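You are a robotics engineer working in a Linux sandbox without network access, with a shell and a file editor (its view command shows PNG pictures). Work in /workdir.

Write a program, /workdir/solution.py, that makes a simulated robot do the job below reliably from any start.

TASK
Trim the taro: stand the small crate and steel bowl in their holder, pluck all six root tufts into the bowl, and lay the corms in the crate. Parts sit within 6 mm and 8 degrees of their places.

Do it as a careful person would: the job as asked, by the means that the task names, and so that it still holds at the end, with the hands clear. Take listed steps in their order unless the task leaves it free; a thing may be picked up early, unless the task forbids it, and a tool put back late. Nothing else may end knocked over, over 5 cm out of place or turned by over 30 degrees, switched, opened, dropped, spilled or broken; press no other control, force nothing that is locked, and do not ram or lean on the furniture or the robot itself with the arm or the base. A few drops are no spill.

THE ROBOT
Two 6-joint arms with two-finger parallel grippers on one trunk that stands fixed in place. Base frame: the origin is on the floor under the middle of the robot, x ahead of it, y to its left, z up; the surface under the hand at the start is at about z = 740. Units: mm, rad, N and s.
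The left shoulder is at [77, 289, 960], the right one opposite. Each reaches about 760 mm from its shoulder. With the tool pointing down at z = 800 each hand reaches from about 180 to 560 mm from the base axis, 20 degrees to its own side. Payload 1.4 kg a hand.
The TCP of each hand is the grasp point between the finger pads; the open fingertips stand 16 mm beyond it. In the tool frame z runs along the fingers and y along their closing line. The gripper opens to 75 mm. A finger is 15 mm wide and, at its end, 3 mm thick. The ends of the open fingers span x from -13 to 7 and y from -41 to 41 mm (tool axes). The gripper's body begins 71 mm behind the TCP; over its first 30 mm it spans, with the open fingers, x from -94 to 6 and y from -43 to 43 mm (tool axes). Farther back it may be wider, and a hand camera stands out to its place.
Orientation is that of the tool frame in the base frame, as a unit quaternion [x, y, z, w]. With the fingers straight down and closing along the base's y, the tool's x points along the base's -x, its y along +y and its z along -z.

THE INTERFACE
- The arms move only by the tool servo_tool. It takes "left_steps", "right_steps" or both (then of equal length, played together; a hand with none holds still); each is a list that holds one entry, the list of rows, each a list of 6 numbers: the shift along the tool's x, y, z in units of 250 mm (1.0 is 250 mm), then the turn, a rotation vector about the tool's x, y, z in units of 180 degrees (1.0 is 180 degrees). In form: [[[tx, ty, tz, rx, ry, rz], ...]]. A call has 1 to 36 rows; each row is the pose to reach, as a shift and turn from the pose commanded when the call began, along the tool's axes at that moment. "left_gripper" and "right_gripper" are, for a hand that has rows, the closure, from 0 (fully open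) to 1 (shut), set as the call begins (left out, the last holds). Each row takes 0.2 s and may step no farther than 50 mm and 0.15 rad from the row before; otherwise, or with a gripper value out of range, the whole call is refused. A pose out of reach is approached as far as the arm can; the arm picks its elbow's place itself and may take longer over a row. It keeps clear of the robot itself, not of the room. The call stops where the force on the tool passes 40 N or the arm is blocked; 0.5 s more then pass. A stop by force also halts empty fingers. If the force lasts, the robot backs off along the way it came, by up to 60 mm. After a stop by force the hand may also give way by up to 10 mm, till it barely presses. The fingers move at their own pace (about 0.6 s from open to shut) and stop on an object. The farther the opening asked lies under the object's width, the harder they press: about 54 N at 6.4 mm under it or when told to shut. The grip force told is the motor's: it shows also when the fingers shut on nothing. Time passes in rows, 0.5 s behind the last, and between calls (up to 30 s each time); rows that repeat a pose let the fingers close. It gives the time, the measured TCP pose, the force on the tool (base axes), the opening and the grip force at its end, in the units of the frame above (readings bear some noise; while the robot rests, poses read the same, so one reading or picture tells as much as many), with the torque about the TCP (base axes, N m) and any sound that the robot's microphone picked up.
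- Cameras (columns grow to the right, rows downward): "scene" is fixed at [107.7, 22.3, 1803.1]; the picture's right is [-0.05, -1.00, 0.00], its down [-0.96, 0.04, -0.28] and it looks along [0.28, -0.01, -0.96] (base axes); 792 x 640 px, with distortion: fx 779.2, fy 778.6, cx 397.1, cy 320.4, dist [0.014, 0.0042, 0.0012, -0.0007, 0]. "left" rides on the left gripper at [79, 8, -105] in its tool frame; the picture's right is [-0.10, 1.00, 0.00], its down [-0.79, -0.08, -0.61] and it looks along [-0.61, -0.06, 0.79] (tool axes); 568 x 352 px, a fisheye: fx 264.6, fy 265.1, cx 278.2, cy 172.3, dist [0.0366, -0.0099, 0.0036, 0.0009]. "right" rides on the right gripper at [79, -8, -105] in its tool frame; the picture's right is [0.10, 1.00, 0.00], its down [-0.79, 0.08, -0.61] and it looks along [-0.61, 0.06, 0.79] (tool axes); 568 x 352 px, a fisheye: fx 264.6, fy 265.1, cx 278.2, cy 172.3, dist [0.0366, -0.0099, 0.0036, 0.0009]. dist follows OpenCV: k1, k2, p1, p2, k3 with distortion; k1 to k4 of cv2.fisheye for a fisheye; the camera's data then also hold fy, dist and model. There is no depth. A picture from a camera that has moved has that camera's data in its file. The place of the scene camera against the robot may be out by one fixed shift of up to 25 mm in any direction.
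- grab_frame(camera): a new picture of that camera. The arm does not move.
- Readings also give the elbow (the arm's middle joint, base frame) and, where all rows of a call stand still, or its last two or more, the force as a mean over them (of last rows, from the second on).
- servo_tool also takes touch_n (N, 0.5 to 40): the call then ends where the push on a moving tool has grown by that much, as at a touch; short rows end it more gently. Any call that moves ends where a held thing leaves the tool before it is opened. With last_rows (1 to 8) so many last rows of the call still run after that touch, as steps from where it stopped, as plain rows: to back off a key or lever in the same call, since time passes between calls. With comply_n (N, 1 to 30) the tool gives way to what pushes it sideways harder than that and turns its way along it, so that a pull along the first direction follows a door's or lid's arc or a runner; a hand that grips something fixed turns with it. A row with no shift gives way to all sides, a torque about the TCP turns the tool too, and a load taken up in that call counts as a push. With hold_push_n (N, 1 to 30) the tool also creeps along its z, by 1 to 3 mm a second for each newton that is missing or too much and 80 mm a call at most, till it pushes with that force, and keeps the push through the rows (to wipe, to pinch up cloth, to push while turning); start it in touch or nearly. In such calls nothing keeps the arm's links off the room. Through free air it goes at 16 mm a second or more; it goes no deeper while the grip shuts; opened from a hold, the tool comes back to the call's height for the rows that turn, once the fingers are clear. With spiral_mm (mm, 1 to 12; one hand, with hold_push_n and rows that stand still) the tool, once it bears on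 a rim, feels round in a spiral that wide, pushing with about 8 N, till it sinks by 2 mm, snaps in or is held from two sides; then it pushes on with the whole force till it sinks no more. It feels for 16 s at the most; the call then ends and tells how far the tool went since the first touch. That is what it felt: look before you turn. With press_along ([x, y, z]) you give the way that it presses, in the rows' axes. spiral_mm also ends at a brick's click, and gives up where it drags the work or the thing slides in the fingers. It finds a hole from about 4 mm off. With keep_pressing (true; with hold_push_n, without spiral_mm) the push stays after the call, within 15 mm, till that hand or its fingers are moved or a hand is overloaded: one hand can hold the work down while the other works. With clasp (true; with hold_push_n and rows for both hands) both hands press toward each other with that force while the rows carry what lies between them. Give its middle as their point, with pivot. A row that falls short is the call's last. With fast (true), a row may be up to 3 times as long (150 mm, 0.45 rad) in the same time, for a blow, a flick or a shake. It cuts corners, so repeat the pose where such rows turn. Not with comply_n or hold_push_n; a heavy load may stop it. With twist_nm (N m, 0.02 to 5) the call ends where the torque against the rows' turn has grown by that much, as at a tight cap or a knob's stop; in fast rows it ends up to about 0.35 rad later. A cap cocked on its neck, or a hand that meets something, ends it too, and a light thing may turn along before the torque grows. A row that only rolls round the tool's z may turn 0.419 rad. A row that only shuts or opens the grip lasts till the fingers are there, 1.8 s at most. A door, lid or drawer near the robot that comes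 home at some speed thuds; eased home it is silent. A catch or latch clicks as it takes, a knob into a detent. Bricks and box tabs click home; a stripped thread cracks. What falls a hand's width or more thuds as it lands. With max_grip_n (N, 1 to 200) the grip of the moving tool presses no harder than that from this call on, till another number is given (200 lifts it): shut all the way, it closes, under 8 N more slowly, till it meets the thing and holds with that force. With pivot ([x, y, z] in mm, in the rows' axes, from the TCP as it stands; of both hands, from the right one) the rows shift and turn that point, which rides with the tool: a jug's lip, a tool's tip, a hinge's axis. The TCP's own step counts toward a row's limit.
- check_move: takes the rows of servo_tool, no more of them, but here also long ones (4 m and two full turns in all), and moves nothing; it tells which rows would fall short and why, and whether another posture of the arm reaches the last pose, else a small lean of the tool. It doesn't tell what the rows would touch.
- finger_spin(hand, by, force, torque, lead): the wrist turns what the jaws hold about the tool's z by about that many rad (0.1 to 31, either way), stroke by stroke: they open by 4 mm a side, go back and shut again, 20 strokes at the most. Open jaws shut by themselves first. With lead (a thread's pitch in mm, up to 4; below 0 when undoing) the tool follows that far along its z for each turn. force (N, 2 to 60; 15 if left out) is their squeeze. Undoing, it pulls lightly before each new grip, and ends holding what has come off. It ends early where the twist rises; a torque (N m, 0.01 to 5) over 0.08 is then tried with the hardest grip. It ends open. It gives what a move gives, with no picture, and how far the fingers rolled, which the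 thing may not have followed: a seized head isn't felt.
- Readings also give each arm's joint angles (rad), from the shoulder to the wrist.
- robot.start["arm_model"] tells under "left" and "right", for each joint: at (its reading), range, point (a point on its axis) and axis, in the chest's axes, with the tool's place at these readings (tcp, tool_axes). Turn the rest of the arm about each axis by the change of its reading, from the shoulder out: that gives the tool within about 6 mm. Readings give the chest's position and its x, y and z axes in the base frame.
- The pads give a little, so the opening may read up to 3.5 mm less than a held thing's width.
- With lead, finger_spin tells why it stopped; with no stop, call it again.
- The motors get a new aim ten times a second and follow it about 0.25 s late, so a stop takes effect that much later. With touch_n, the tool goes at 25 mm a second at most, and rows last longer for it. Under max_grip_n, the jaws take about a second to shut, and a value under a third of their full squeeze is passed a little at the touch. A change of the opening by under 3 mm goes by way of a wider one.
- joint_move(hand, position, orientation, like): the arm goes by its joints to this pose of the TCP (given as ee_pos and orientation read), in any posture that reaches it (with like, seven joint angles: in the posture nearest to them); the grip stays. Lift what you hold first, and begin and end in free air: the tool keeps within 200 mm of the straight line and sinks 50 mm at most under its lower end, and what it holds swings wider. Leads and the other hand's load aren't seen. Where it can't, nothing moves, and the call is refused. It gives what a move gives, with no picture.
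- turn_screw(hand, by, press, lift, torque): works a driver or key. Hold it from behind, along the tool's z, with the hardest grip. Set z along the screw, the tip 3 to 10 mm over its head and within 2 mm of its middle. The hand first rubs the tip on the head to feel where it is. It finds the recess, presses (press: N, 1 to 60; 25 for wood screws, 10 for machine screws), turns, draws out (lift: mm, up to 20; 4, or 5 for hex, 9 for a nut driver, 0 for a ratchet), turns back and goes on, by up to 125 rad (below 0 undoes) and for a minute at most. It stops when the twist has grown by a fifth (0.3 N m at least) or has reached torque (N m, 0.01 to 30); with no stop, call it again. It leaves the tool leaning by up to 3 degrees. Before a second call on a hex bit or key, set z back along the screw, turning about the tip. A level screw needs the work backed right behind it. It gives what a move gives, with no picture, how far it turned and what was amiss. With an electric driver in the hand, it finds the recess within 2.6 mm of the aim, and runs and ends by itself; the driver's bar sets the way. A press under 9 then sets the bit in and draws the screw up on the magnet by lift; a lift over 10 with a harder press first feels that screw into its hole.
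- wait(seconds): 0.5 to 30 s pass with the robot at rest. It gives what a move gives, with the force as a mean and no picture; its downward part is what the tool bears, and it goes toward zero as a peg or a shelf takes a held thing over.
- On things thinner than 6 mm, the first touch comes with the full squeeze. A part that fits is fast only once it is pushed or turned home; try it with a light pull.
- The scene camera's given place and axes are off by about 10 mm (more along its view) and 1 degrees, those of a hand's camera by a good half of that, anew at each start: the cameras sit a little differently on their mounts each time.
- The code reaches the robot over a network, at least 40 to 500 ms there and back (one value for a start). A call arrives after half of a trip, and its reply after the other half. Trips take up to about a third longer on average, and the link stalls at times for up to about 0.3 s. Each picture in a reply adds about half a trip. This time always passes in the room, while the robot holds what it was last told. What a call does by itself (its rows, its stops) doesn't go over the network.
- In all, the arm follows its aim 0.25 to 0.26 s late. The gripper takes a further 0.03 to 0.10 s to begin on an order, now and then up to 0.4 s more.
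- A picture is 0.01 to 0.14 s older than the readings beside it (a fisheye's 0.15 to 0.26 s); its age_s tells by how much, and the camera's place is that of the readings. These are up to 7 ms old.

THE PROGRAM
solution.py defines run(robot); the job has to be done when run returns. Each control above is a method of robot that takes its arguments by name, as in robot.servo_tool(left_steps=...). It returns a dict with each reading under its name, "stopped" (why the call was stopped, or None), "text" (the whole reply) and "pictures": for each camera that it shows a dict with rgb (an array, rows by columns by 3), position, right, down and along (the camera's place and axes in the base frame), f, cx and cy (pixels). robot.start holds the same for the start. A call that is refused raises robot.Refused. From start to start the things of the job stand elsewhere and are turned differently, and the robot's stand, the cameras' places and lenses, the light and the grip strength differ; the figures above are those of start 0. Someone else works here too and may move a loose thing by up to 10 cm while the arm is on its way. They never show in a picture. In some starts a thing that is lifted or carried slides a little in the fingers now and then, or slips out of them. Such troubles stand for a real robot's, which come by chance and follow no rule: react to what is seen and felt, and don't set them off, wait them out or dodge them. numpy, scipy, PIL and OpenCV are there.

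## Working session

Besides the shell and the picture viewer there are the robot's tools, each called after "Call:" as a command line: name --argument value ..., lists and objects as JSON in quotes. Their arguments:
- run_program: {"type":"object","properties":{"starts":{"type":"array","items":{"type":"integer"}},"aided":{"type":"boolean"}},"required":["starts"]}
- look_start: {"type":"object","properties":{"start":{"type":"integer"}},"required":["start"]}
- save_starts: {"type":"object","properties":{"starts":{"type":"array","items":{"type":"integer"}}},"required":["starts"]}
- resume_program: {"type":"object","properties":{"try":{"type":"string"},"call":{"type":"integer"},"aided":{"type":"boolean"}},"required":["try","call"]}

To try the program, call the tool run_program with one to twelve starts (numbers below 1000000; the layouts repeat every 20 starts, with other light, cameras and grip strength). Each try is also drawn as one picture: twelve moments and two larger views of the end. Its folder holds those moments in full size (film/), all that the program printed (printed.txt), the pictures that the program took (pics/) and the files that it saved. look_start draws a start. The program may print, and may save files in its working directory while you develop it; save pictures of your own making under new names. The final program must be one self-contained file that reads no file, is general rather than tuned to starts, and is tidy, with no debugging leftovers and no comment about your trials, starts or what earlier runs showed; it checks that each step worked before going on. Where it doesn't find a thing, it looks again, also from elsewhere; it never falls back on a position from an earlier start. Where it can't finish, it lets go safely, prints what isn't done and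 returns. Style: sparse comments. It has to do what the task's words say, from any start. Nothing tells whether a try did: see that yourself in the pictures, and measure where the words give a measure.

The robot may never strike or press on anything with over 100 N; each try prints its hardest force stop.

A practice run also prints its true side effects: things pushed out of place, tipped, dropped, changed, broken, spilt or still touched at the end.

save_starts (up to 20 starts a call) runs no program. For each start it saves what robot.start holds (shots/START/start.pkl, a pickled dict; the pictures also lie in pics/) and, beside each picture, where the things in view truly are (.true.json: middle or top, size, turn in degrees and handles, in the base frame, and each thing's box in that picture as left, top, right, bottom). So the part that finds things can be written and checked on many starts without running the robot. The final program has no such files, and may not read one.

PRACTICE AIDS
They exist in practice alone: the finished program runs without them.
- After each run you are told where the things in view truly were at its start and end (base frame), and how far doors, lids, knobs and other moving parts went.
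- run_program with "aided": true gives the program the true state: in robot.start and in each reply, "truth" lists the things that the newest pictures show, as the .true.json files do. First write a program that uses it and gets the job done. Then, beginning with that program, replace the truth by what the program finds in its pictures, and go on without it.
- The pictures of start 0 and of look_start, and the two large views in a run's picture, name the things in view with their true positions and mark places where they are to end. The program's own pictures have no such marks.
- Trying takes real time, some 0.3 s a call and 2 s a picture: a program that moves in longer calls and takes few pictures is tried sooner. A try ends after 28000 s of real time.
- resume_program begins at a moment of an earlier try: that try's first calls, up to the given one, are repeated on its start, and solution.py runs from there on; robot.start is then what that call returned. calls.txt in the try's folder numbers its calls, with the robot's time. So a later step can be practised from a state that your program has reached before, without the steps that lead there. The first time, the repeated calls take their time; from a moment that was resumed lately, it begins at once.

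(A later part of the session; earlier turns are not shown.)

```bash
                step = np.linalg.solve(A.T @ A + 400 * np.eye(6), A.T @ miss)
                reversals = norm(J.T) * arm.FRICTION @ (step * arm.lead < 0)
                options.append((norm(miss - J @ step) + 0.08 * reversals + 0.03 * sum(free), step))
            step = np.clip(min(options, key=lambda o: o[0])[1], -0.025, 0.025)
            slack = np.sign(step) * np.clip(0.85 * arm.FRICTION - np.sign(step) * arm.lead, 0, 2 * arm.FRICTION)
            aim = np.clip(arm.aim + step + slack, Q_LOW + 0.003, Q_HIGH - 0.003)
            self.servo({hand: np.array([arm.aim + 0.8 * (aim - arm.aim), aim, aim])})

    def grip(self, hand, gap):
        """Sets the opening and gives the one that is reached."""
        self.servo({hand: self.arm[hand].aim[None]}, **{f"{hand}_gripper": 1 - np.clip(gap, 0, OPEN) / OPEN})
        return self.arm[hand].gap

    def snap(self, hand):
        arm = self.arm[hand]
        picture = self.robot.grab_frame(camera=hand)["pictures"][hand]
        view = View(picture, hand, arm.posture, arm.gap, self.cal.gain[hand])
        view.T, view.beside = self.cal.camera(hand, arm.posture), self.beside(hand, load=False)
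        view.mask_robot(self.cal.mount[hand], *view.beside)
        return view

    def viewpoints(self, hand, target, distances, rolls=(-1.6, -0.8, 0, 0.8, 1.6)):
        """Tool poses from which the hand's camera looks at a point, and the lines from there to the camera."""
        swing, tilt, roll, distance = combos(np.linspace(-0.9, 0.9, 5), np.linspace(-0.45, 1.2, 12), rolls, distances)
        T = pointing(np.zeros(3), bearing(hand, target) + swing, tilt, roll)
        camera = T @ self.cal.mount[hand]
        out = -distance[:, None] * (camera[:, :3, :3] @ unit([0, -0.2, 1]))
        T[:, :3, 3] = target + out - camera[:, :3, 3]
        return T, out

    def look(self, hand, target, distance, apart=None, steepness=2.0):
        """A view of a point from about that distance, steep and from another side than the point `apart`."""
        T, out = self.viewpoints(hand, target, distance * np.array([1, 1.2, 1.45, 1.75, 2.1]))
        cost = 0.3 * norm(ik(hand, T)[0] - self.joints(hand)) + 3 * norm(out) / distance + 4 * steepness * (1 - unit(out)[:, 2]) ** 2
        if apart is not None:
            cost += 25 * np.maximum(unit(out) @ unit(apart - target) - 0.82, 0)
        cost = self.plan.rate(hand, [(T, self.arm[hand].spheres() + [0, 0, 0, 15])], cost, other=self.beside(hand))
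        self.go(hand, T[cheapest(cost, "look from")], rest=1)
        return self.snap(hand)

    @staticmethod
    def overhead(hand, azimuth):
        """A high pose near the shoulder; the azimuth counts outward."""
        azimuth = azimuth * SIDE[hand]
        return pointing(shoulder(hand) + [215 * np.cos(azimuth), 215 * np.sin(azimuth), 25], azimuth, -0.05)

    def park(self, hand, gap=None):
        if norm((self.overhead(hand, 0.5) - self.tool(hand))[:3, 3]) > 40:
            self.go(hand, self.overhead(hand, 0.5), gap)

    def sweep(self):
        """Views of the whole table, from both hands."""
        views = []
        self.park("right")
        for hand in SIDE:
            for azimuth in (-0.9, -0.2, 0.5):
                self.go(hand, self.overhead(hand, azimuth), OPEN, rest=1)
                views.append(self.snap(hand))
        return views

    def tour(self, hand, target):
        """Views of a point from postures that differ widely."""
        T, out = self.viewpoints(hand, target, (260, 330, 400), np.linspace(-1.7, 1.7, 7))
        cost = self.plan.rate(hand, [(T, self.arm[hand].spheres() + [0, 0, 0, 15])],
                              np.where(unit(out)[:, 2] > 0.55, 0, np.inf), other=self.beside(hand), enough=len(T))
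        q, chosen, views = ik(hand, T)[0] * [2, 2, 2, 1.5, 2, 1], [cheapest(cost, "see the holder from")], []
        while len(chosen) < 6:
            chosen.append(np.argmin(0.15 * cost - cdist(q, q[chosen]).min(1)))
        for i in sorted(chosen, key=lambda i: q[i, 5]):
            self.go(hand, T[i], rest=1)
            views.append(self.snap(hand))
        self.park(hand)
        return views

    def calibrate(self):
        """Finds the holder, learns the arms' errors from views of it, and gives these views."""
        cal, views = self.cal, self.sweep()
        if not cal.find_holder(views):
            views += [self.look(hand, np.array([520, 0, TABLE_Z]), 330) for hand in SIDE]
            if not cal.find_holder(views):
                raise Setback("the holder is not in sight")
        self.plan.things[1:] = [Holder(cal.holder()), Card(cal.holder() @ shift(70, 0, 0), 750)]
        views = self.tour("left", cal.holder()[:3, 3]) + self.tour("right", cal.holder()[:3, 3]) + views
        for hand in SIDE:
            own = [view for view in views if view.hand == hand]
            cal.fit_fingers(hand, own)
            cal.balance(hand, own)
            for view in own:
                view.develop(cal.gain[hand])
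                view.mask_robot(cal.mount[hand], *view.beside)
        for view in views:
            cal.locate(view)
        if np.median([cal.locate(view, learn=False) for view in views]) < 0.3:
            self.cal = Calibration()
            raise Setback("the views of the holder do not agree")
        cal.find_table_edge(views)
        cal.pin_holder()
        self.plan.of_kind(Holder)[0].T, self.plan.floor = cal.holder(), TABLE_Z
        for hand in SIDE:
            self.plan.offset[hand] = cal.offset(hand, np.array([0.3, 0.7, 1.4, 0.7, 1.5, 0.0]))
        return views
'''
open('src/5_move.py','w').write(s)
s=open('src/3_world.py').read()
s=s.replace("def route(self, hand, start, goal, tool, skip=(), other=None, margin=20.0):","def route(self, hand, start, goal, tool, other, margin):").replace("free = self.clearance(hand, path, tool, skip, other)","free = self.clearance(hand, path, tool, other=other)")
open('src/3_world.py','w').write(s)
EOF
cat > src/6_job.py <<'EOF'


# ---------------------------------------------------------------- grips

def tool_turns(hand, p):
    """A spread of tool poses at a point."""
    swing, tilt, roll = combos(np.linspace(-1.2, 1.2, 5), np.linspace(-0.3, 1.05, 10), np.linspace(-2, 2, 15))
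    return pointing(p, bearing(hand, p) + swing, tilt, roll)


def tuft_grips(thing):
    """Grips on a loose tuft, or on a corm's tuft along its root and across the corm's short axis."""
    at = apply(thing.T, thing.tuft) if isinstance(thing, Corm) else thing.at
    G = tool_turns("right", at) @ shift(3, 0, -4)
    if isinstance(thing, Tuft):
        return G, 2 * lean(G) ** 2
    out, closing = unit(at - thing.at), G[:, :3, 1]
    fingers = apply(inv(thing.T) @ G, finger_points(24, (16, 3, -13)).reshape(-1, 3))
    free = Corm(thing.T).distance(fingers.reshape(-1, 3)).reshape(len(G), -1).min(1) + 3
    cost = 2 * (1 + G[:, :3, 2] @ out) + 8 * (closing @ out) ** 2 + (closing @ thing.T[:3, 0]) ** 2 + 3 * closing[:, 2] ** 2
    return G, np.where(free > 0, cost + 2 * np.exp(-np.abs(free) / 2), np.inf)


def corm_grips(hand, corm):
    """Grips across a corm's short axis."""
    G = tool_turns(hand, corm.at)
    closing = G[:, :3, 1]
    askew = np.abs(closing @ corm.T[:3, 0])
    G = shift(0, 0, 2 + 16 * np.abs(closing[:, 2])) @ G @ shift(3, 0, -1)
    return G, np.where(askew < 0.5, 10 * askew ** 2 + lean(G) ** 2 + 6 * closing[:, 2] ** 2, np.inf)


def wall_grips(thing):
    """Grips on the wall of the crate or the bowl, in its own frame."""
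    tilts = np.linspace(-1.2, 1.2, 13)
    if isinstance(thing, Bowl):
        around, tilt, flip = combos(np.linspace(0, 2 * np.pi, 24, endpoint=False), tilts, [0, np.pi])
        rim = rz(around) @ shift(BOWL_RIM - 1.5, 0, BOWL_HEIGHT) @ ry(np.arctan2(BOWL_RIM - BOWL_FOOT, BOWL_HEIGHT))
        return rim @ pointing([0, 0, -11], np.pi / 2, tilt, flip), tilt ** 2
    side, along, tilt, flip = combos(np.arange(4), np.linspace(-1, 1, 7), tilts, [0, np.pi])
    out, along = (CRATE[side % 2] - CRATE_WALL) / 2, along * (CRATE[1 - side % 2] / 2 - 28)
    G = rz(side * np.pi / 2) @ pointing(np.c_[out, along, np.full(len(out), CRATE[2] - 14)], np.pi / 2, tilt, flip)
    return G, tilt ** 2 + (along / 55) ** 2 + out / 60


def cost_of_reach(hand, p):
    return np.maximum(norm((p - shoulder(hand))[..., :2]) - 470, 0) / 60


class Handling(Motion):
    """Takes things and puts them down, looking before each grip."""

    def refit(self, thing, views):
        """Updates a thing's pose from close views; raises a Setback if the last doesn't show it there."""
        for seen in [views[-1:]] + [views] * (len(views) > 1):
            if isinstance(thing, Tuft):
                at, share = fit_tuft(seen, thing.at)
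                T = shift(at)
            elif isinstance(thing, Corm):
                T, share = fit_corm(seen, thing.T)
            else:
                T, share = fit_vessel(seen, thing, thing.T, free=thing.at[2] > TABLE_Z + 2.5)
            note('  refit',thing.name,len(seen),'share %.2f'%share,T[:3,3]-thing.at) #dev
            if share < 0.35 or norm(T[:3, 3] - thing.at) > 25:
                raise Setback(f"the {thing.name} is not where it was")
        thing.T = T
        if isinstance(thing, Corm) and not thing.bare:
            score = find_tuft(views, thing)
            note('  tuft score %.2f'%score) #dev
        check(self, thing, views[-1]) #dev

    def rate_grips(self, hand, thing, G, cost, gap, later=()):
        tool = gripper_spheres(hand, gap)
        stages = [(G, tool), (G @ shift(0, 0, -45), tool), (shift(0, 0, 20) @ G, tool)] + [(T, tool) for T in later]
        skip = [thing] if isinstance(thing, (Corm, Tuft)) else []
        return self.plan.rate(hand, stages, cost, skip)

    def take(self, hand, thing, choose, gap, widths, anchor):
        """Grips a thing at the pose that `choose` gives and lifts it; `anchor` gives the point that the grip follows."""
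        self.park(OTHER[hand])
        first = self.look(hand, anchor(), 170 + thing.reach * 0.8, apply(choose(), [79, 0, -150]))
        self.refit(thing, [first])
        G = choose()
        before, turned = anchor(), heading(thing.T)
        self.go(hand, G @ shift(0, 0, -45), gap, 15, rest=1)
        self.refit(thing, [first, self.snap(hand)])
        G = shift(anchor()) @ rz(wrap(heading(thing.T) - turned) * isinstance(thing, Crate)) @ shift(-before) @ G
        if norm(untwist(inv(self.tool(hand)) @ G)[:2]) > 5:
            self.slide({hand: G @ shift(0, 0, -38)})
        self.slide({hand: G})
        if self.settle(hand, G) > 5:
            raise Setback(f"something keeps the fingers from the {thing.name}")
        T = self.tool(hand)
        self.shut(hand, thing, inv(T) @ thing.T, widths)
        self.plan.things.remove(thing)
        self.slide({hand: shift(0, 0, 20) @ T})

    def shut(self, hand, thing, hold, widths):
        gap = self.grip(hand, 0)
        note('  shut',hand,thing.name,gap) #dev
        if not widths[0] < gap < widths[1]:
            self.grip(hand, widths[1] + 12)
            raise Setback(f"the grip on the {thing.name} failed")
        self.arm[hand].carry(thing, hold)

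    def release(self, hand, back=35):
        """Opens a little and draws the hand back; the load stays where it is."""
        arm = self.arm[hand]
        thing, T = arm.load, self.tool(hand)
        thing.T = self.held(hand)
        arm.carry(None)
        self.grip(hand, arm.gap + (9 if isinstance(thing, Corm) else 20))
        self.slide({hand: T @ shift(0, 0, -back)}, rest=1)
        return thing

    def free_spots(self, radius, spacing):
        """Points of the table with that much room around them, and the room beyond it."""
        x, y = combos(np.arange(-200, 250, spacing), np.arange(-560, 561, spacing))
        P = apply(self.cal.holder(), np.c_[x, y, np.zeros(len(x))])
        around = np.vstack([circle(r, 8, 12) for r in np.linspace(radius - 20, 0, 4)])
        room = self.plan.distance(P[:, None] + around).min(1) - 20
        good = (room > 0) & (P[:, 0] > 195 + radius) & (x > radius - 240)
        return P[good], room[good]

    def corm_places(self, hand, corm, hold, gap, P, cost):
        """Tool poses that lay a held corm with its middle at one of the points P, and their costs."""
        turns = tool_turns(hand, P.mean(0))
        turns[:, :3, 3] = 0
        lying = turns @ hold
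        awkward = 12 * lying[:, 2, 0] ** 2 + 2 * turns[:, 2, 1] ** 2 + 0.5 * lean(turns) ** 2
        if corm.tuft is not None:
            awkward += 10 * (1 - unit(lying[:, :3, :3] @ corm.tuft)[:, 2])
        if self.crate.holds(P[0]):
            awkward += 2.5 * (lying[:, :3, 0] @ self.crate.T[:3, 0]) ** 2
        i, j = combos(np.arange(len(P)), np.argsort(awkward)[:330])
        G = shift(P[i] - lying[j, :3, 3]) @ turns[j]
        opened = gripper_spheres(hand, gap + 9)
        loaded = np.vstack([gripper_spheres(hand, gap), moved(hold, corm.spheres)])
        stages = [(G, opened), (shift(0, 0, 7) @ G, loaded), (shift(0, 0, 30) @ G, loaded), (G @ shift(0, 0, -35), opened)]
        return G, self.plan.rate(hand, stages, cost[i] + awkward[j])

    def lay(self, hand, P, cost):
        """Lays the held corm at one of the points P and looks where it comes to rest."""
        arm = self.arm[hand]
        G, cost = self.corm_places(hand, arm.load, arm.hold, arm.gap, P, cost)
        G = G[cheapest(cost, "lay the corm at")]
        note('  lay',hand,'cost %.1f'%cost.min(),apply(inv(self.cal.holder()),(G@arm.hold)[:3,3]),'lean %.0f'%np.degrees(lean(G))) #dev
        self.park(OTHER[hand])
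        self.go(hand, shift(0, 0, 30) @ G, margin=15)
        self.settle(hand, shift(0, 0, 30) @ G, 3.0)
        self.slide({hand: G}, 10)
        corm = self.release(hand)
        self.plan.things.append(corm)
        return corm

    def lay_aside(self, hand, later=None):
        """Lays the held corm on a free spot of the table, best one that both hands or else the hand `later` reach."""
        P, room = self.free_spots(45, 22)
        cost = cost_of_reach(hand, P) + np.minimum(cost_of_reach(OTHER[hand], P), 3) + 3 * np.exp(-room / 12)
        cost += norm(P - self.tool(hand)[:3, 3]) / 300 + (3 * cost_of_reach(later, P) if later else 0)
        best = np.argsort(cost)[:30]
        corm = self.lay(hand, P[best] + UP * (CORM_SHORT - 1), cost[best])
        corm.T = shift(*corm.at[:2], TABLE_Z + CORM_SHORT - 2) @ rz(heading(corm.T))
        corm.tuft = None if corm.tuft is None else UP * TUFT_OUT
        self.refit(corm, [self.snap(hand)])

    def take_corm(self, hand, corm):
        def choose():
            G, cost = corm_grips(hand, corm)
            return G[cheapest(self.rate_grips(hand, corm, G, cost, 68), "grip the corm at")]

        self.take(hand, corm, choose, 68, Corm.widths, lambda: corm.at)

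    def corm_grip_cost(self, hand, corm):
        return self.rate_grips(hand, corm, *corm_grips(hand, corm), 68).min()

    def set_down(self, hand, T):
        """Lowers the held crate or bowl onto the pose T and lets go."""
        arm = self.arm[hand]
        G = T @ inv(arm.hold)
        self.slide({hand: G}, 6)
        arm.weight = 0.0
        self.slide({hand: shift(0, 0, -3) @ G}, 6)
        note('  down',untwist(inv(T)@self.held(hand))) #dev
        thing = self.release(hand, 45)
        thing.T = T
        self.plan.things.append(thing)

    def stand_aside(self, hand):
        """Stands the held crate or bowl on a free spot of the table within easy reach."""
        arm = self.arm[hand]
        P, room = self.free_spots(arm.load.reach - 20, 30)
        cost = cost_of_reach(hand, P) + 2 * np.exp(-room / 15) + norm(P - self.held(hand)[:3, 3]) / 150
        i, yaw = combos(np.argsort(cost)[:40], np.linspace(0, 2 * np.pi, 24, endpoint=False))
        T = shift(P[i]) @ rz(yaw)
        G = T @ inv(arm.hold)
        stages = [(shift(0, 0, 20) @ G, arm.spheres()), (G, gripper_spheres(hand, 30)), (G @ shift(0, 0, -45), gripper_spheres(hand, 30))]
        best = cheapest(self.plan.rate(hand, stages, cost[i]), f"stand the {arm.load.name} at")
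        self.go(hand, stages[0][0][best])
        self.set_down(hand, T[best])


# ---------------------------------------------------------------- the job

class Job(Handling):
    def __init__(self, robot):
        super().__init__(robot)
        self.crate = self.bowl = self.card = None
        self.seated, self.tufts_in_bowl, self.corms_laid = set(), 0, 0

    def seat_of(self, thing):
        return self.cal.holder() @ shift(thing.place)

    @property
    def corms(self):
        return self.plan.of_kind(Corm)

    def survey(self, views):
        """Finds all things anew, looking from more places while some are missing."""
        extra = [("left", [430, 400]), ("right", [430, -400]), ("left", [330, 60]), ("right", [330, -60]),
                 ("left", [680, 380]), ("right", [680, -380])]
        if Crate in self.seated:
            views = views + [self.look_into(self.crate)]
        while True:
            try:
                self.note_things(Survey(views, self.cal.holder()))
                if len(self.corms) >= CORM_COUNT or not extra:
                    return
            except Setback:
                if not extra:
                    raise
            for hand, (x, y) in extra[:2]:
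                views = views + [self.look(hand, np.array([x, y, TABLE_Z]), 300)]
                self.park(hand)
            extra = extra[2:]

    def note_things(self, survey):
        self.card = self.card or survey.card()
        survey.leave_out(self.card)
        self.crate, self.bowl = survey.crate(), survey.bowl()
        for thing in (self.crate, self.bowl):
            if type(thing) in self.seated and norm((thing.at - self.seat_of(thing)[:3, 3])[:2]) < 12:
                thing.T = self.seat_of(thing)
            else:
                self.seated.discard(type(thing))
        found = survey.produce(self.crate, self.bowl)
        for corm in (thing for thing in found if isinstance(thing, Corm)):
            corm.bare = self.tufts_in_bowl >= CORM_COUNT or any(old.bare and norm(old.at - corm.at) < 15 for old in self.corms)
            corm.tuft = None if corm.bare else corm.tuft
        self.plan.things[2:] = [self.card, self.crate, self.bowl] + found
        note('survey',[(t.name,t.at.round().tolist(),getattr(t,'tuft',None) is not None,getattr(t,'bare',0)) for t in self.plan.things[3:]]) #dev

    def look_into(self, thing):
        hand = min(SIDE, key=lambda hand: cost_of_reach(hand, thing.at) - 0.5 * (self.tool(hand)[2, 3] < 950))
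        self.park(OTHER[hand])
        view = self.look(hand, thing.at + 25 * UP, 250, steepness=8)
        self.cal.locate(view, learn=False)
        return view

    def seat(self, thing):
        """Stands the crate or the bowl in its place of the holder, with the other hand's camera watching."""
        hand, seat = thing.hand, self.seat_of(thing)
        arm, watcher = self.arm[hand], OTHER[hand]
        seats = seat @ rz(np.linspace(0, 2 * np.pi, 2 if isinstance(thing, Crate) else 24, endpoint=False))
        grips, awkward = wall_grips(thing)
        goal = None

        def choose():
            nonlocal goal
            near = np.argsort(np.where(ik(hand, thing.T @ grips, self.plan.offset[hand])[1] > 0, awkward, np.inf))[:300]
            i, j = combos(near, np.arange(len(seats)))
            G, H = thing.T @ grips[i], seats[j] @ grips[i]
            far = 0.2 * norm(ik(hand, G)[0] - ik(hand, H)[0])
            cost = self.rate_grips(hand, thing, G, awkward[i] + far, 36, [H, shift(0, 0, 24) @ H, H @ shift(0, 0, -45)])
            goal = seats[j[cost.argmin()]] if np.isfinite(cost).any() else None
            if goal is None:
                cost = self.rate_grips(hand, thing, G, awkward[i], 36)
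            note('  wall grip',thing.name,'cost %.1f'%cost.min(),goal is not None,'lean %.0f'%np.degrees(lean(G[cost.argmin()]))) #dev
            return G[cheapest(cost, f"grip the {thing.name} at")]

        self.take(hand, thing, choose, 36, thing.widths, lambda: apply(thing.T, 40 * UP))
        if goal is None:
            self.stand_aside(hand)
            return
        hover = shift(0, 0, RIM_HEIGHT + 4) @ goal
        self.go(hand, hover @ inv(arm.hold))
        for attempt in range(4):
            self.settle(hand, hover @ inv(arm.hold), 2.0, 130)
            views = [self.snap(watcher) if attempt else self.look(watcher, apply(goal, 40 * UP), 280, steepness=1), self.snap(hand)]
            for view in views:
                self.cal.locate(view)
            T, share = fit_vessel(views, thing, self.held(hand), free=True)
            note('  hover share %.2f'%share,'change',untwist(inv(self.held(hand))@T),'off',untwist(inv(hover)@T)) #dev
            thing.T = T; check(self, thing, views[-1]) #dev
            if share < 0.3:
                raise Setback(f"the {thing.name} has shifted in the fingers")
            arm.hold = inv(self.tool(hand)) @ T
            miss = untwist(inv(hover) @ T)
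            if norm(miss[:2]) + 100 * abs(miss[5]) < 2.5:
                break
        self.set_down(hand, goal)
        views = [self.snap(watcher), self.look(hand, apply(goal, 40 * UP), 270)]
        self.park(watcher)
        if not self.is_seated(thing, views):
            raise Setback(f"the {thing.name} does not sit in its place")

    def is_seated(self, thing, views):
        for view in views:
            self.cal.locate(view)
        thing.T, share = fit_vessel(views, thing, thing.T, free=True)
        miss = untwist(inv(self.seat_of(thing)) @ thing.T)
        askew = abs(wrap(heading(thing.T) - heading(self.cal.holder()), np.pi)) * isinstance(thing, Crate)
        note('  seated? share %.2f'%share,miss[:3],'lean %.1f askew %.1f'%(np.degrees(lean(thing.T)),np.degrees(askew))) #dev
        check(self, thing, views[-1]) #dev
        if share > 0.3 and norm(miss[:2]) < 5 and miss[2] < 3.5 and lean(thing.T) < 0.04 and askew < 0.08:
            self.seated.add(type(thing))
        return type(thing) in self.seated

    def take_tuft(self, thing):
        """Lifts a loose tuft, or a corm by its tuft."""
        def anchor():
            if isinstance(thing, Corm) and thing.tuft is None:
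                raise Setback("the corm's tuft is out of sight")
            return apply(thing.T, thing.tuft) if isinstance(thing, Corm) else thing.at

        def choose():
            anchor()
            G, cost = tuft_grips(thing)
            return G[cheapest(self.rate_grips("right", thing, G, cost, 48), "grip the tuft at")]

        self.take("right", thing, choose, 48, Tuft.widths, anchor)

    def meeting(self):
        """A pose for the right hand with its corm, and the left hand's grip in the corm's frame."""
        right = self.arm["right"]
        out = unit(right.load.tuft)
        across = unit(np.cross(out, [1.0, 0, 0]))
        roll, pitch, flip = combos([-0.5, -0.25, 0, 0.25, 0.5], [-0.6, -0.3, 0, 0.3, 0.6], [0, np.pi])
        grips = pose(np.zeros(3), np.column_stack([np.cross(across, out), across, out])) @ rx(roll) @ ry(pitch) @ rz(flip) @ shift(3, 0, 0)
        opened, closed = gripper_spheres("left", OPEN), gripper_spheres("right", right.gap)
        free = np.array([(cdist(apply(G, opened[:, :3]), closed[:, :3]) - opened[:, 3:] - closed[:, 3]).min() for G in right.hold @ grips])
        awkward = np.where(free > 10, 3 * roll ** 2 + 3 * pitch ** 2, np.inf)
        x, y, z, azimuth, tilt, spin = combos([280, 340, 400, 460], [-80, 0, 80], [30, 60, 95, 135], np.linspace(0.4, 1.9, 4),
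                                              np.linspace(0.4, 1.5, 4), np.linspace(-2, 2, 9))
        T = pointing(np.c_[x, y, z + TABLE_Z + 75], azimuth, tilt, spin)
        below = (T @ right.hold)[:, :3, 3]
        cost = z / 60 + sum(1.5 * (norm((below - thing.at)[:, :2]) < thing.reach) for thing in (self.crate, self.bowl))
        reach = np.max([ik("left", T @ right.hold @ G, self.plan.offset["left"])[1] for G in grips[np.isfinite(awkward)]] + [0 * x], 0)
        cost = self.plan.rate("right", [(T, right.spheres() + [0, 0, 0, 5]), (T @ shift(0, 0, -45), closed)],
                              np.where(reach > 0.08, cost, np.inf), enough=200)
        i, j = combos(np.argsort(cost)[:300], np.arange(len(grips)))
        G = T[i] @ right.hold @ grips[j]
        cost = self.plan.rate("left", [(G, opened + [0, 0, 0, 8]), (G @ shift(0, 0, -55), opened + [0, 0, 0, 8])], cost[i] + awkward[j], enough=10)
        best = cheapest(cost, "bring the hands together at")
        note('  meet cost %.1f'%cost[best],T[i[best],:3,3],azimuth[i[best]],tilt[i[best]],spin[i[best]],roll[j[best]],pitch[j[best]],ik('left',G[best])[0]) #dev
        return T[i[best]], grips[j[best]]

    def pluck(self, corm):
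        """The right hand lifts a corm by its tuft, the left takes the corm, and they draw apart."""
        left, right = self.arm["left"], self.arm["right"]
        self.take_tuft(corm)
        T, grip = self.meeting()
        self.go("right", T)
        self.go("left", self.held("right") @ grip @ shift(0, 0, -55), OPEN, 15, rest=1)
        T, share = fit_corm([self.snap("left"), self.snap("right")], self.held("right"), held=True)
        note('  held share %.2f'%share,untwist(inv(self.held('right'))@T)) #dev
        corm.T = T; check(self, corm, VIEWS[-1]) #dev
        if share < 0.25:
            raise Setback("the corm does not hang where it should")
        right.hold, G = inv(self.tool("right")) @ T, T @ grip
        self.slide({"left": G})
        if self.settle("left", G, 2.5) > 6:
            raise Setback("something keeps the fingers from the corm")
        self.shut("left", Corm(T), inv(self.tool("left")) @ T, Corm.widths)
        start = {hand: self.tool(hand) for hand in SIDE}
        out = T[:3, :3] @ unit(corm.tuft)
        for pull in (50, 80):
            self.slide({"right": shift(0.6 * pull * out) @ start["right"], "left": shift(-0.4 * pull * out) @ start["left"]}, 5)
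            parted = norm(self.held("right")[:3, 3] - self.held("left")[:3, 3])
            note('  parted %.0f'%parted) #dev
            if parted > 25:
                break
        else:
            raise Setback("the tuft does not come off")
        left.load.bare = True
        right.carry(Tuft(T), right.hold @ shift(corm.tuft))
        self.drop_tuft()
        self.lay_aside("left")

    def drop_tuft(self):
        """Lets the held tuft go, low in the bowl."""
        arm = self.arm["right"]
        spot = circle(22, count=CORM_COUNT)[self.tufts_in_bowl % CORM_COUNT]
        P = apply(self.seat_of(self.bowl), np.array([[*(spot[:2] * share), z] for share in (1, 0.5, 0) for z in (42, 55, 70)]))
        turns = tool_turns("right", self.bowl.at)
        turns[:, :3, 3] = 0
        i, j = combos(np.arange(len(P)), np.arange(len(turns)))
        G = shift(P[i] - (turns @ arm.hold)[j, :3, 3]) @ turns[j]
        cost = (i % 3) + (i // 3) * 0.5 + lean(G) ** 2 + 4 * G[:, 2, 1] ** 2 + 0.3 * norm(ik("right", G)[0] - self.joints("right"))
        opened = gripper_spheres("right", 46) + [0, 0, 0, 4]
        cost = self.plan.rate("right", [(G, opened), (shift(0, 0, 40) @ G, opened), (G @ shift(0, 0, -35), opened)], cost)
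        G = G[cheapest(cost, "reach the bowl at")]
        self.go("right", shift(0, 0, 40) @ G)
        self.slide({"right": G})
        self.release("right")
        self.tufts_in_bowl += 1
        note('  tuft dropped',self.tufts_in_bowl,'cost %.1f'%cost.min()) #dev

    def trim(self, corm):
        """Takes the next step toward this corm's being bare."""
        if corm.tuft is None:
            hand = min(SIDE, key=lambda hand: cost_of_reach(hand, corm.at))
            self.park(OTHER[hand])
            first = self.look(hand, corm.at, 200)
            self.refit(corm, [first, self.look(hand, corm.at, 200, first.eye)])
            corm.bare = corm.tuft is None
        elif np.isfinite(self.rate_grips("right", corm, *tuft_grips(corm), 48)).any():
            self.pluck(corm)
        else:
            hand = min(SIDE, key=lambda hand: self.corm_grip_cost(hand, corm))
            self.take_corm(hand, corm)
            self.lay_aside(hand, "right")

    def crate_spots(self):
        """Points in the crate for the next corm and their costs: the empty cells first, the far row before the near."""
        x, y, z = combos(np.linspace(-45, 45, 7), np.linspace(-77, 77, 15), [0, 12, 40])
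        P = apply(self.crate.T, np.c_[x, y, z + CRATE_FLOOR + CORM_SHORT - 1])
        cells = apply(self.cal.holder() @ shift(FRAME_AT), np.c_[CELLS, np.zeros(len(CELLS))])[:, :2]
        order = 1.5 * (CELLS[:, 0] < 0)
        for corm in self.corms:
            if self.crate.holds(corm.at):
                order[np.argmin(norm(cells - corm.at[:2]) + 20 * order)] += 8
        cost = (cdist(P[:, :2], cells) / 8 + order).min(1) + z / 8
        cost[self.plan.distance(P + 7 * UP) < CORM_SHORT + 1] = np.inf
        best = np.argsort(cost)[:45]
        return P[best], cost[best]

    def crate_next(self, corms):
        """Lays one of the corms in the crate, or brings one within reach of the hand that can."""
        P, spot_cost = self.crate_spots()
        grip = {(hand, corm): self.corm_grip_cost(hand, corm) for hand in SIDE for corm in corms}
        place = {hand: self.corm_places(hand, Corm(np.eye(4)), shift(-3, 0, 2), 44, P, spot_cost)[1].min() for hand in SIDE}
        hand, corm = min(grip, key=lambda k: grip[k] + min(place[k[0]], 50) - 0.5 * min(grip[OTHER[k[0]], k[1]], 10))
        note('crate next',hand,corm.at,'grip %.1f'%grip[hand,corm],place) #dev
        self.take_corm(hand, corm)
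        if place[hand] > place[OTHER[hand]] + 8:
            self.lay_aside(hand, OTHER[hand])
            return
        self.lay(hand, P, spot_cost)
        view = self.look(hand, self.crate.at + 25 * UP, 250, steepness=8)
        self.cal.locate(view, learn=False)
        survey = Survey([view], self.cal.holder())
        survey.allowed &= self.crate.holds(survey.cells)
        expected = [corm for corm in self.corms if self.crate.holds(corm.at)]
        seen = [thing for thing in survey.produce(self.crate, self.bowl) if isinstance(thing, Corm)]
        note('  in crate',len(seen),'of',len(expected)) #dev
        if len(seen) == len(expected):
            self.plan.things = [thing for thing in self.plan.things if thing not in expected] + seen
            for corm in seen:
                corm.bare, corm.tuft = True, None
                check(self, corm, view) #dev

    def next_step(self):
        """Does the next thing that is left; False once there is none."""
        for thing in (self.crate, self.bowl):
            if type(thing) not in self.seated:
                note('SEAT',thing.name) #dev
                self.seat(thing)
                return True
        loose, untrimmed = self.plan.of_kind(Tuft), [corm for corm in self.corms if not corm.bare]
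        outside = [corm for corm in self.corms if not self.crate.holds(corm.at)]
        note('STEP',len(loose),len(untrimmed),len(outside)) #dev
        if loose and self.tufts_in_bowl < CORM_COUNT:
            self.take_tuft(loose[0])
            self.drop_tuft()
        elif untrimmed:
            self.trim(min(untrimmed, key=lambda corm: abs(corm.at[1]) + 100 * self.plan.whim * self.plan.random.random()))
        elif outside:
            self.crate_next(outside)
        else:
            return False
        return True

    def clear_hands(self):
        """Puts down what the hands hold and parks them."""
        left, right = self.arm["left"], self.arm["right"]
        if isinstance(left.load, Corm) and isinstance(right.load, Corm):
            self.release("left", 55)
        for hand, arm in self.arm.items():
            if not arm.load and self.plan.floor == TABLE_Z and self.tool(hand)[2, 3] < 950:
                self.slide({hand: self.tool(hand) @ shift(0, 0, -30)})
        for arm in sorted((right, left), key=lambda arm: arm.load is not None):
            if isinstance(arm.load, Tuft):
                self.drop_tuft()
            elif isinstance(arm.load, Corm):
                self.lay_aside(arm.hand)
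            elif arm.load:
                self.stand_aside(arm.hand)
            self.park(arm.hand)

    def left_to_do(self):
        inside = sum(bool(self.crate.holds(corm.at)) for corm in self.corms)
        return ([f"the {kind.name} is not in the holder" for kind in (Crate, Bowl) if kind not in self.seated]
                + [f"{self.tufts_in_bowl} tufts are known to be in the bowl"] * (self.tufts_in_bowl < CORM_COUNT)
                + [f"{inside} corms are seen in the crate"] * (inside < CORM_COUNT))

    def work(self):
        """Works till a fresh look at the table shows nothing left to do."""
        idle = False
        for _ in range(16):
            try:
                self.clear_hands()
                self.survey(self.sweep() if self.cal.table_edge else self.calibrate())
                idle = True
                for _ in range(40):
                    if not self.next_step():
                        break
                    idle, self.plan.whim = False, 0.0
                if idle:
                    break
            except Setback as setback:
                print("Setback:", setback)
                note('SETBACK',setback) #dev
                self.plan.whim += 0.7
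        self.clear_hands()


def run(robot):
    job = Job(robot)
    job.work()
    print("; ".join(job.left_to_do()) or "Done.")
EOF
python - <<'EOF'
s=open('/workdir/src/4_find.py').read()
s=s.replace('''        card = Card(T @ shift(-5, 0, 0), CARD_WIDTH + 20) if score > 0.45 else Card(self.holder @ shift(100, 0, 0), 600)
        self.allowed &= box_distance(apply(inv(card.T), self.cells), [300, 0, 0], [300, card.width / 2, 9]) > 0
        return card
''','''        return Card(T @ shift(-5, 0, 0), CARD_WIDTH + 20) if score > 0.45 else Card(self.holder @ shift(100, 0, 0), 600)

    def leave_out(self, card):
        self.allowed &= box_distance(apply(inv(card.T), self.cells), [300, 0, 0], [300, card.width / 2, 9]) > 0
''')
open('/workdir/src/4_find.py','w').write(s)
s=open('/workdir/dev/log.py').read()
s=s.replace("VIEWS.append(v); return v","VIEWS.append(v)\n    if len(VIEWS)>40: VIEWS[-40]=Light(VIEWS[-40])\n    return v")
s=s.replace("def dump(job):\n    keep=('hand','posture','gap','f','c','k','T','beside','call','truth','tool')\n","def dump(job):\n")
s=s.replace("_snap=Motion.snap","""keep=('hand','posture','gap','f','c','k','T','beside','call','truth','tool')
class Light:
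    def __init__(s,v): vars(s).update({k:getattr(v,k) for k in keep}); s.clear=v.clear>.5
_snap=Motion.snap""")
s+='''
def gauge(job):
    c=[t['centre'] for t in job.robot.start.get('truth') or [] if t['name']=='taro corm' and t['size'][0]==65]
    return job.cal.holder()@inv(shift(c[0][0]+170,c[0][1]-42,740)) if c else None
def check(job,thing,view):
    W=gauge(job)
    if W is None or not view.truth: return
    def err(name,p):
        ts=[t for t in view.truth if t['name']==name]
        if not ts: return 'unseen'
        t=min(ts,key=lambda t:norm(apply(W,t['centre'])-p)); return '%s yaw %.0f tilt %s'%((p-apply(W,t['centre'])).round(1),np.degrees(wrap(heading(thing.T)-heading(W)-np.radians(t['yaw']+90*(thing.name=='crate')),np.pi)),t['tilt'])
    name,z={'crate':('small crate',37.5),'bowl':('steel bowl',31.5),'corm':('taro corm',0),'tuft':('root tuft',0)}[thing.name]
    note('    truth err',thing.name,err(name,apply(thing.T,[0,0,z])),*(['tuft',err('root tuft',apply(thing.T,thing.tuft))] if getattr(thing,'tuft',None) is not None else []))
_settle=Motion.settle
def settle(self,hand,T,*a,**k):
    n=NOW[1]; e0=norm((self.tool(hand)-T)[:3,3]); e=_settle(self,hand,T,*a,**k); note('    settle %.1f -> %.1f in %d'%(e0,e,NOW[1]-n)); return e
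Motion.settle=settle
def run(robot):
    job=Job(Proxy(robot))
    try:
        job.work(); print("; ".join(job.left_to_do()) or "Done.")
    except Exception: note(traceback.format_exc()); print(traceback.format_exc()[-500:])
    finally: dump(job)
'''
open('/workdir/dev/log.py','w').write(s)
EOF
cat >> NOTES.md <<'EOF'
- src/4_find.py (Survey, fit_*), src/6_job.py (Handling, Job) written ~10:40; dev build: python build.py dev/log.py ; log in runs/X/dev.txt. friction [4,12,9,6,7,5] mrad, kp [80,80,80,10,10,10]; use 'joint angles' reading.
EOF
python build.py dev/log.py; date
```

```text
1847 lines
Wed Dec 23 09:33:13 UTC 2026
```

```bash
cd /workdir && wc -l src/*.py dev/*.py && cat build.py
```

```text
  233 src/1_kin.py
  399 src/2_view.py
  200 src/3_world.py
  188 src/4_find.py
  239 src/5_move.py
  531 src/6_job.py
   91 dev/exp3.py
   26 dev/fake.py
   55 dev/log.py
 1962 total
"""python build.py [dev file ...]: joins src/*.py into solution.py; with dev files, appends them."""
import sys,glob
parts=[open(f).read() for f in sorted(glob.glob('/workdir/src/[1-9]_*.py'))]
text=''.join(parts)
if len(sys.argv)==1:
    text=''.join(l for l in text.splitlines(True) if not l.rstrip().endswith('#dev'))
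else:
    text+=''.join('\n\n'+open(f).read() for f in sys.argv[1:])
compile(text,'solution.py','exec')
open('/workdir/solution.py','w').write(text)
print(len(text.splitlines()),'lines')
```

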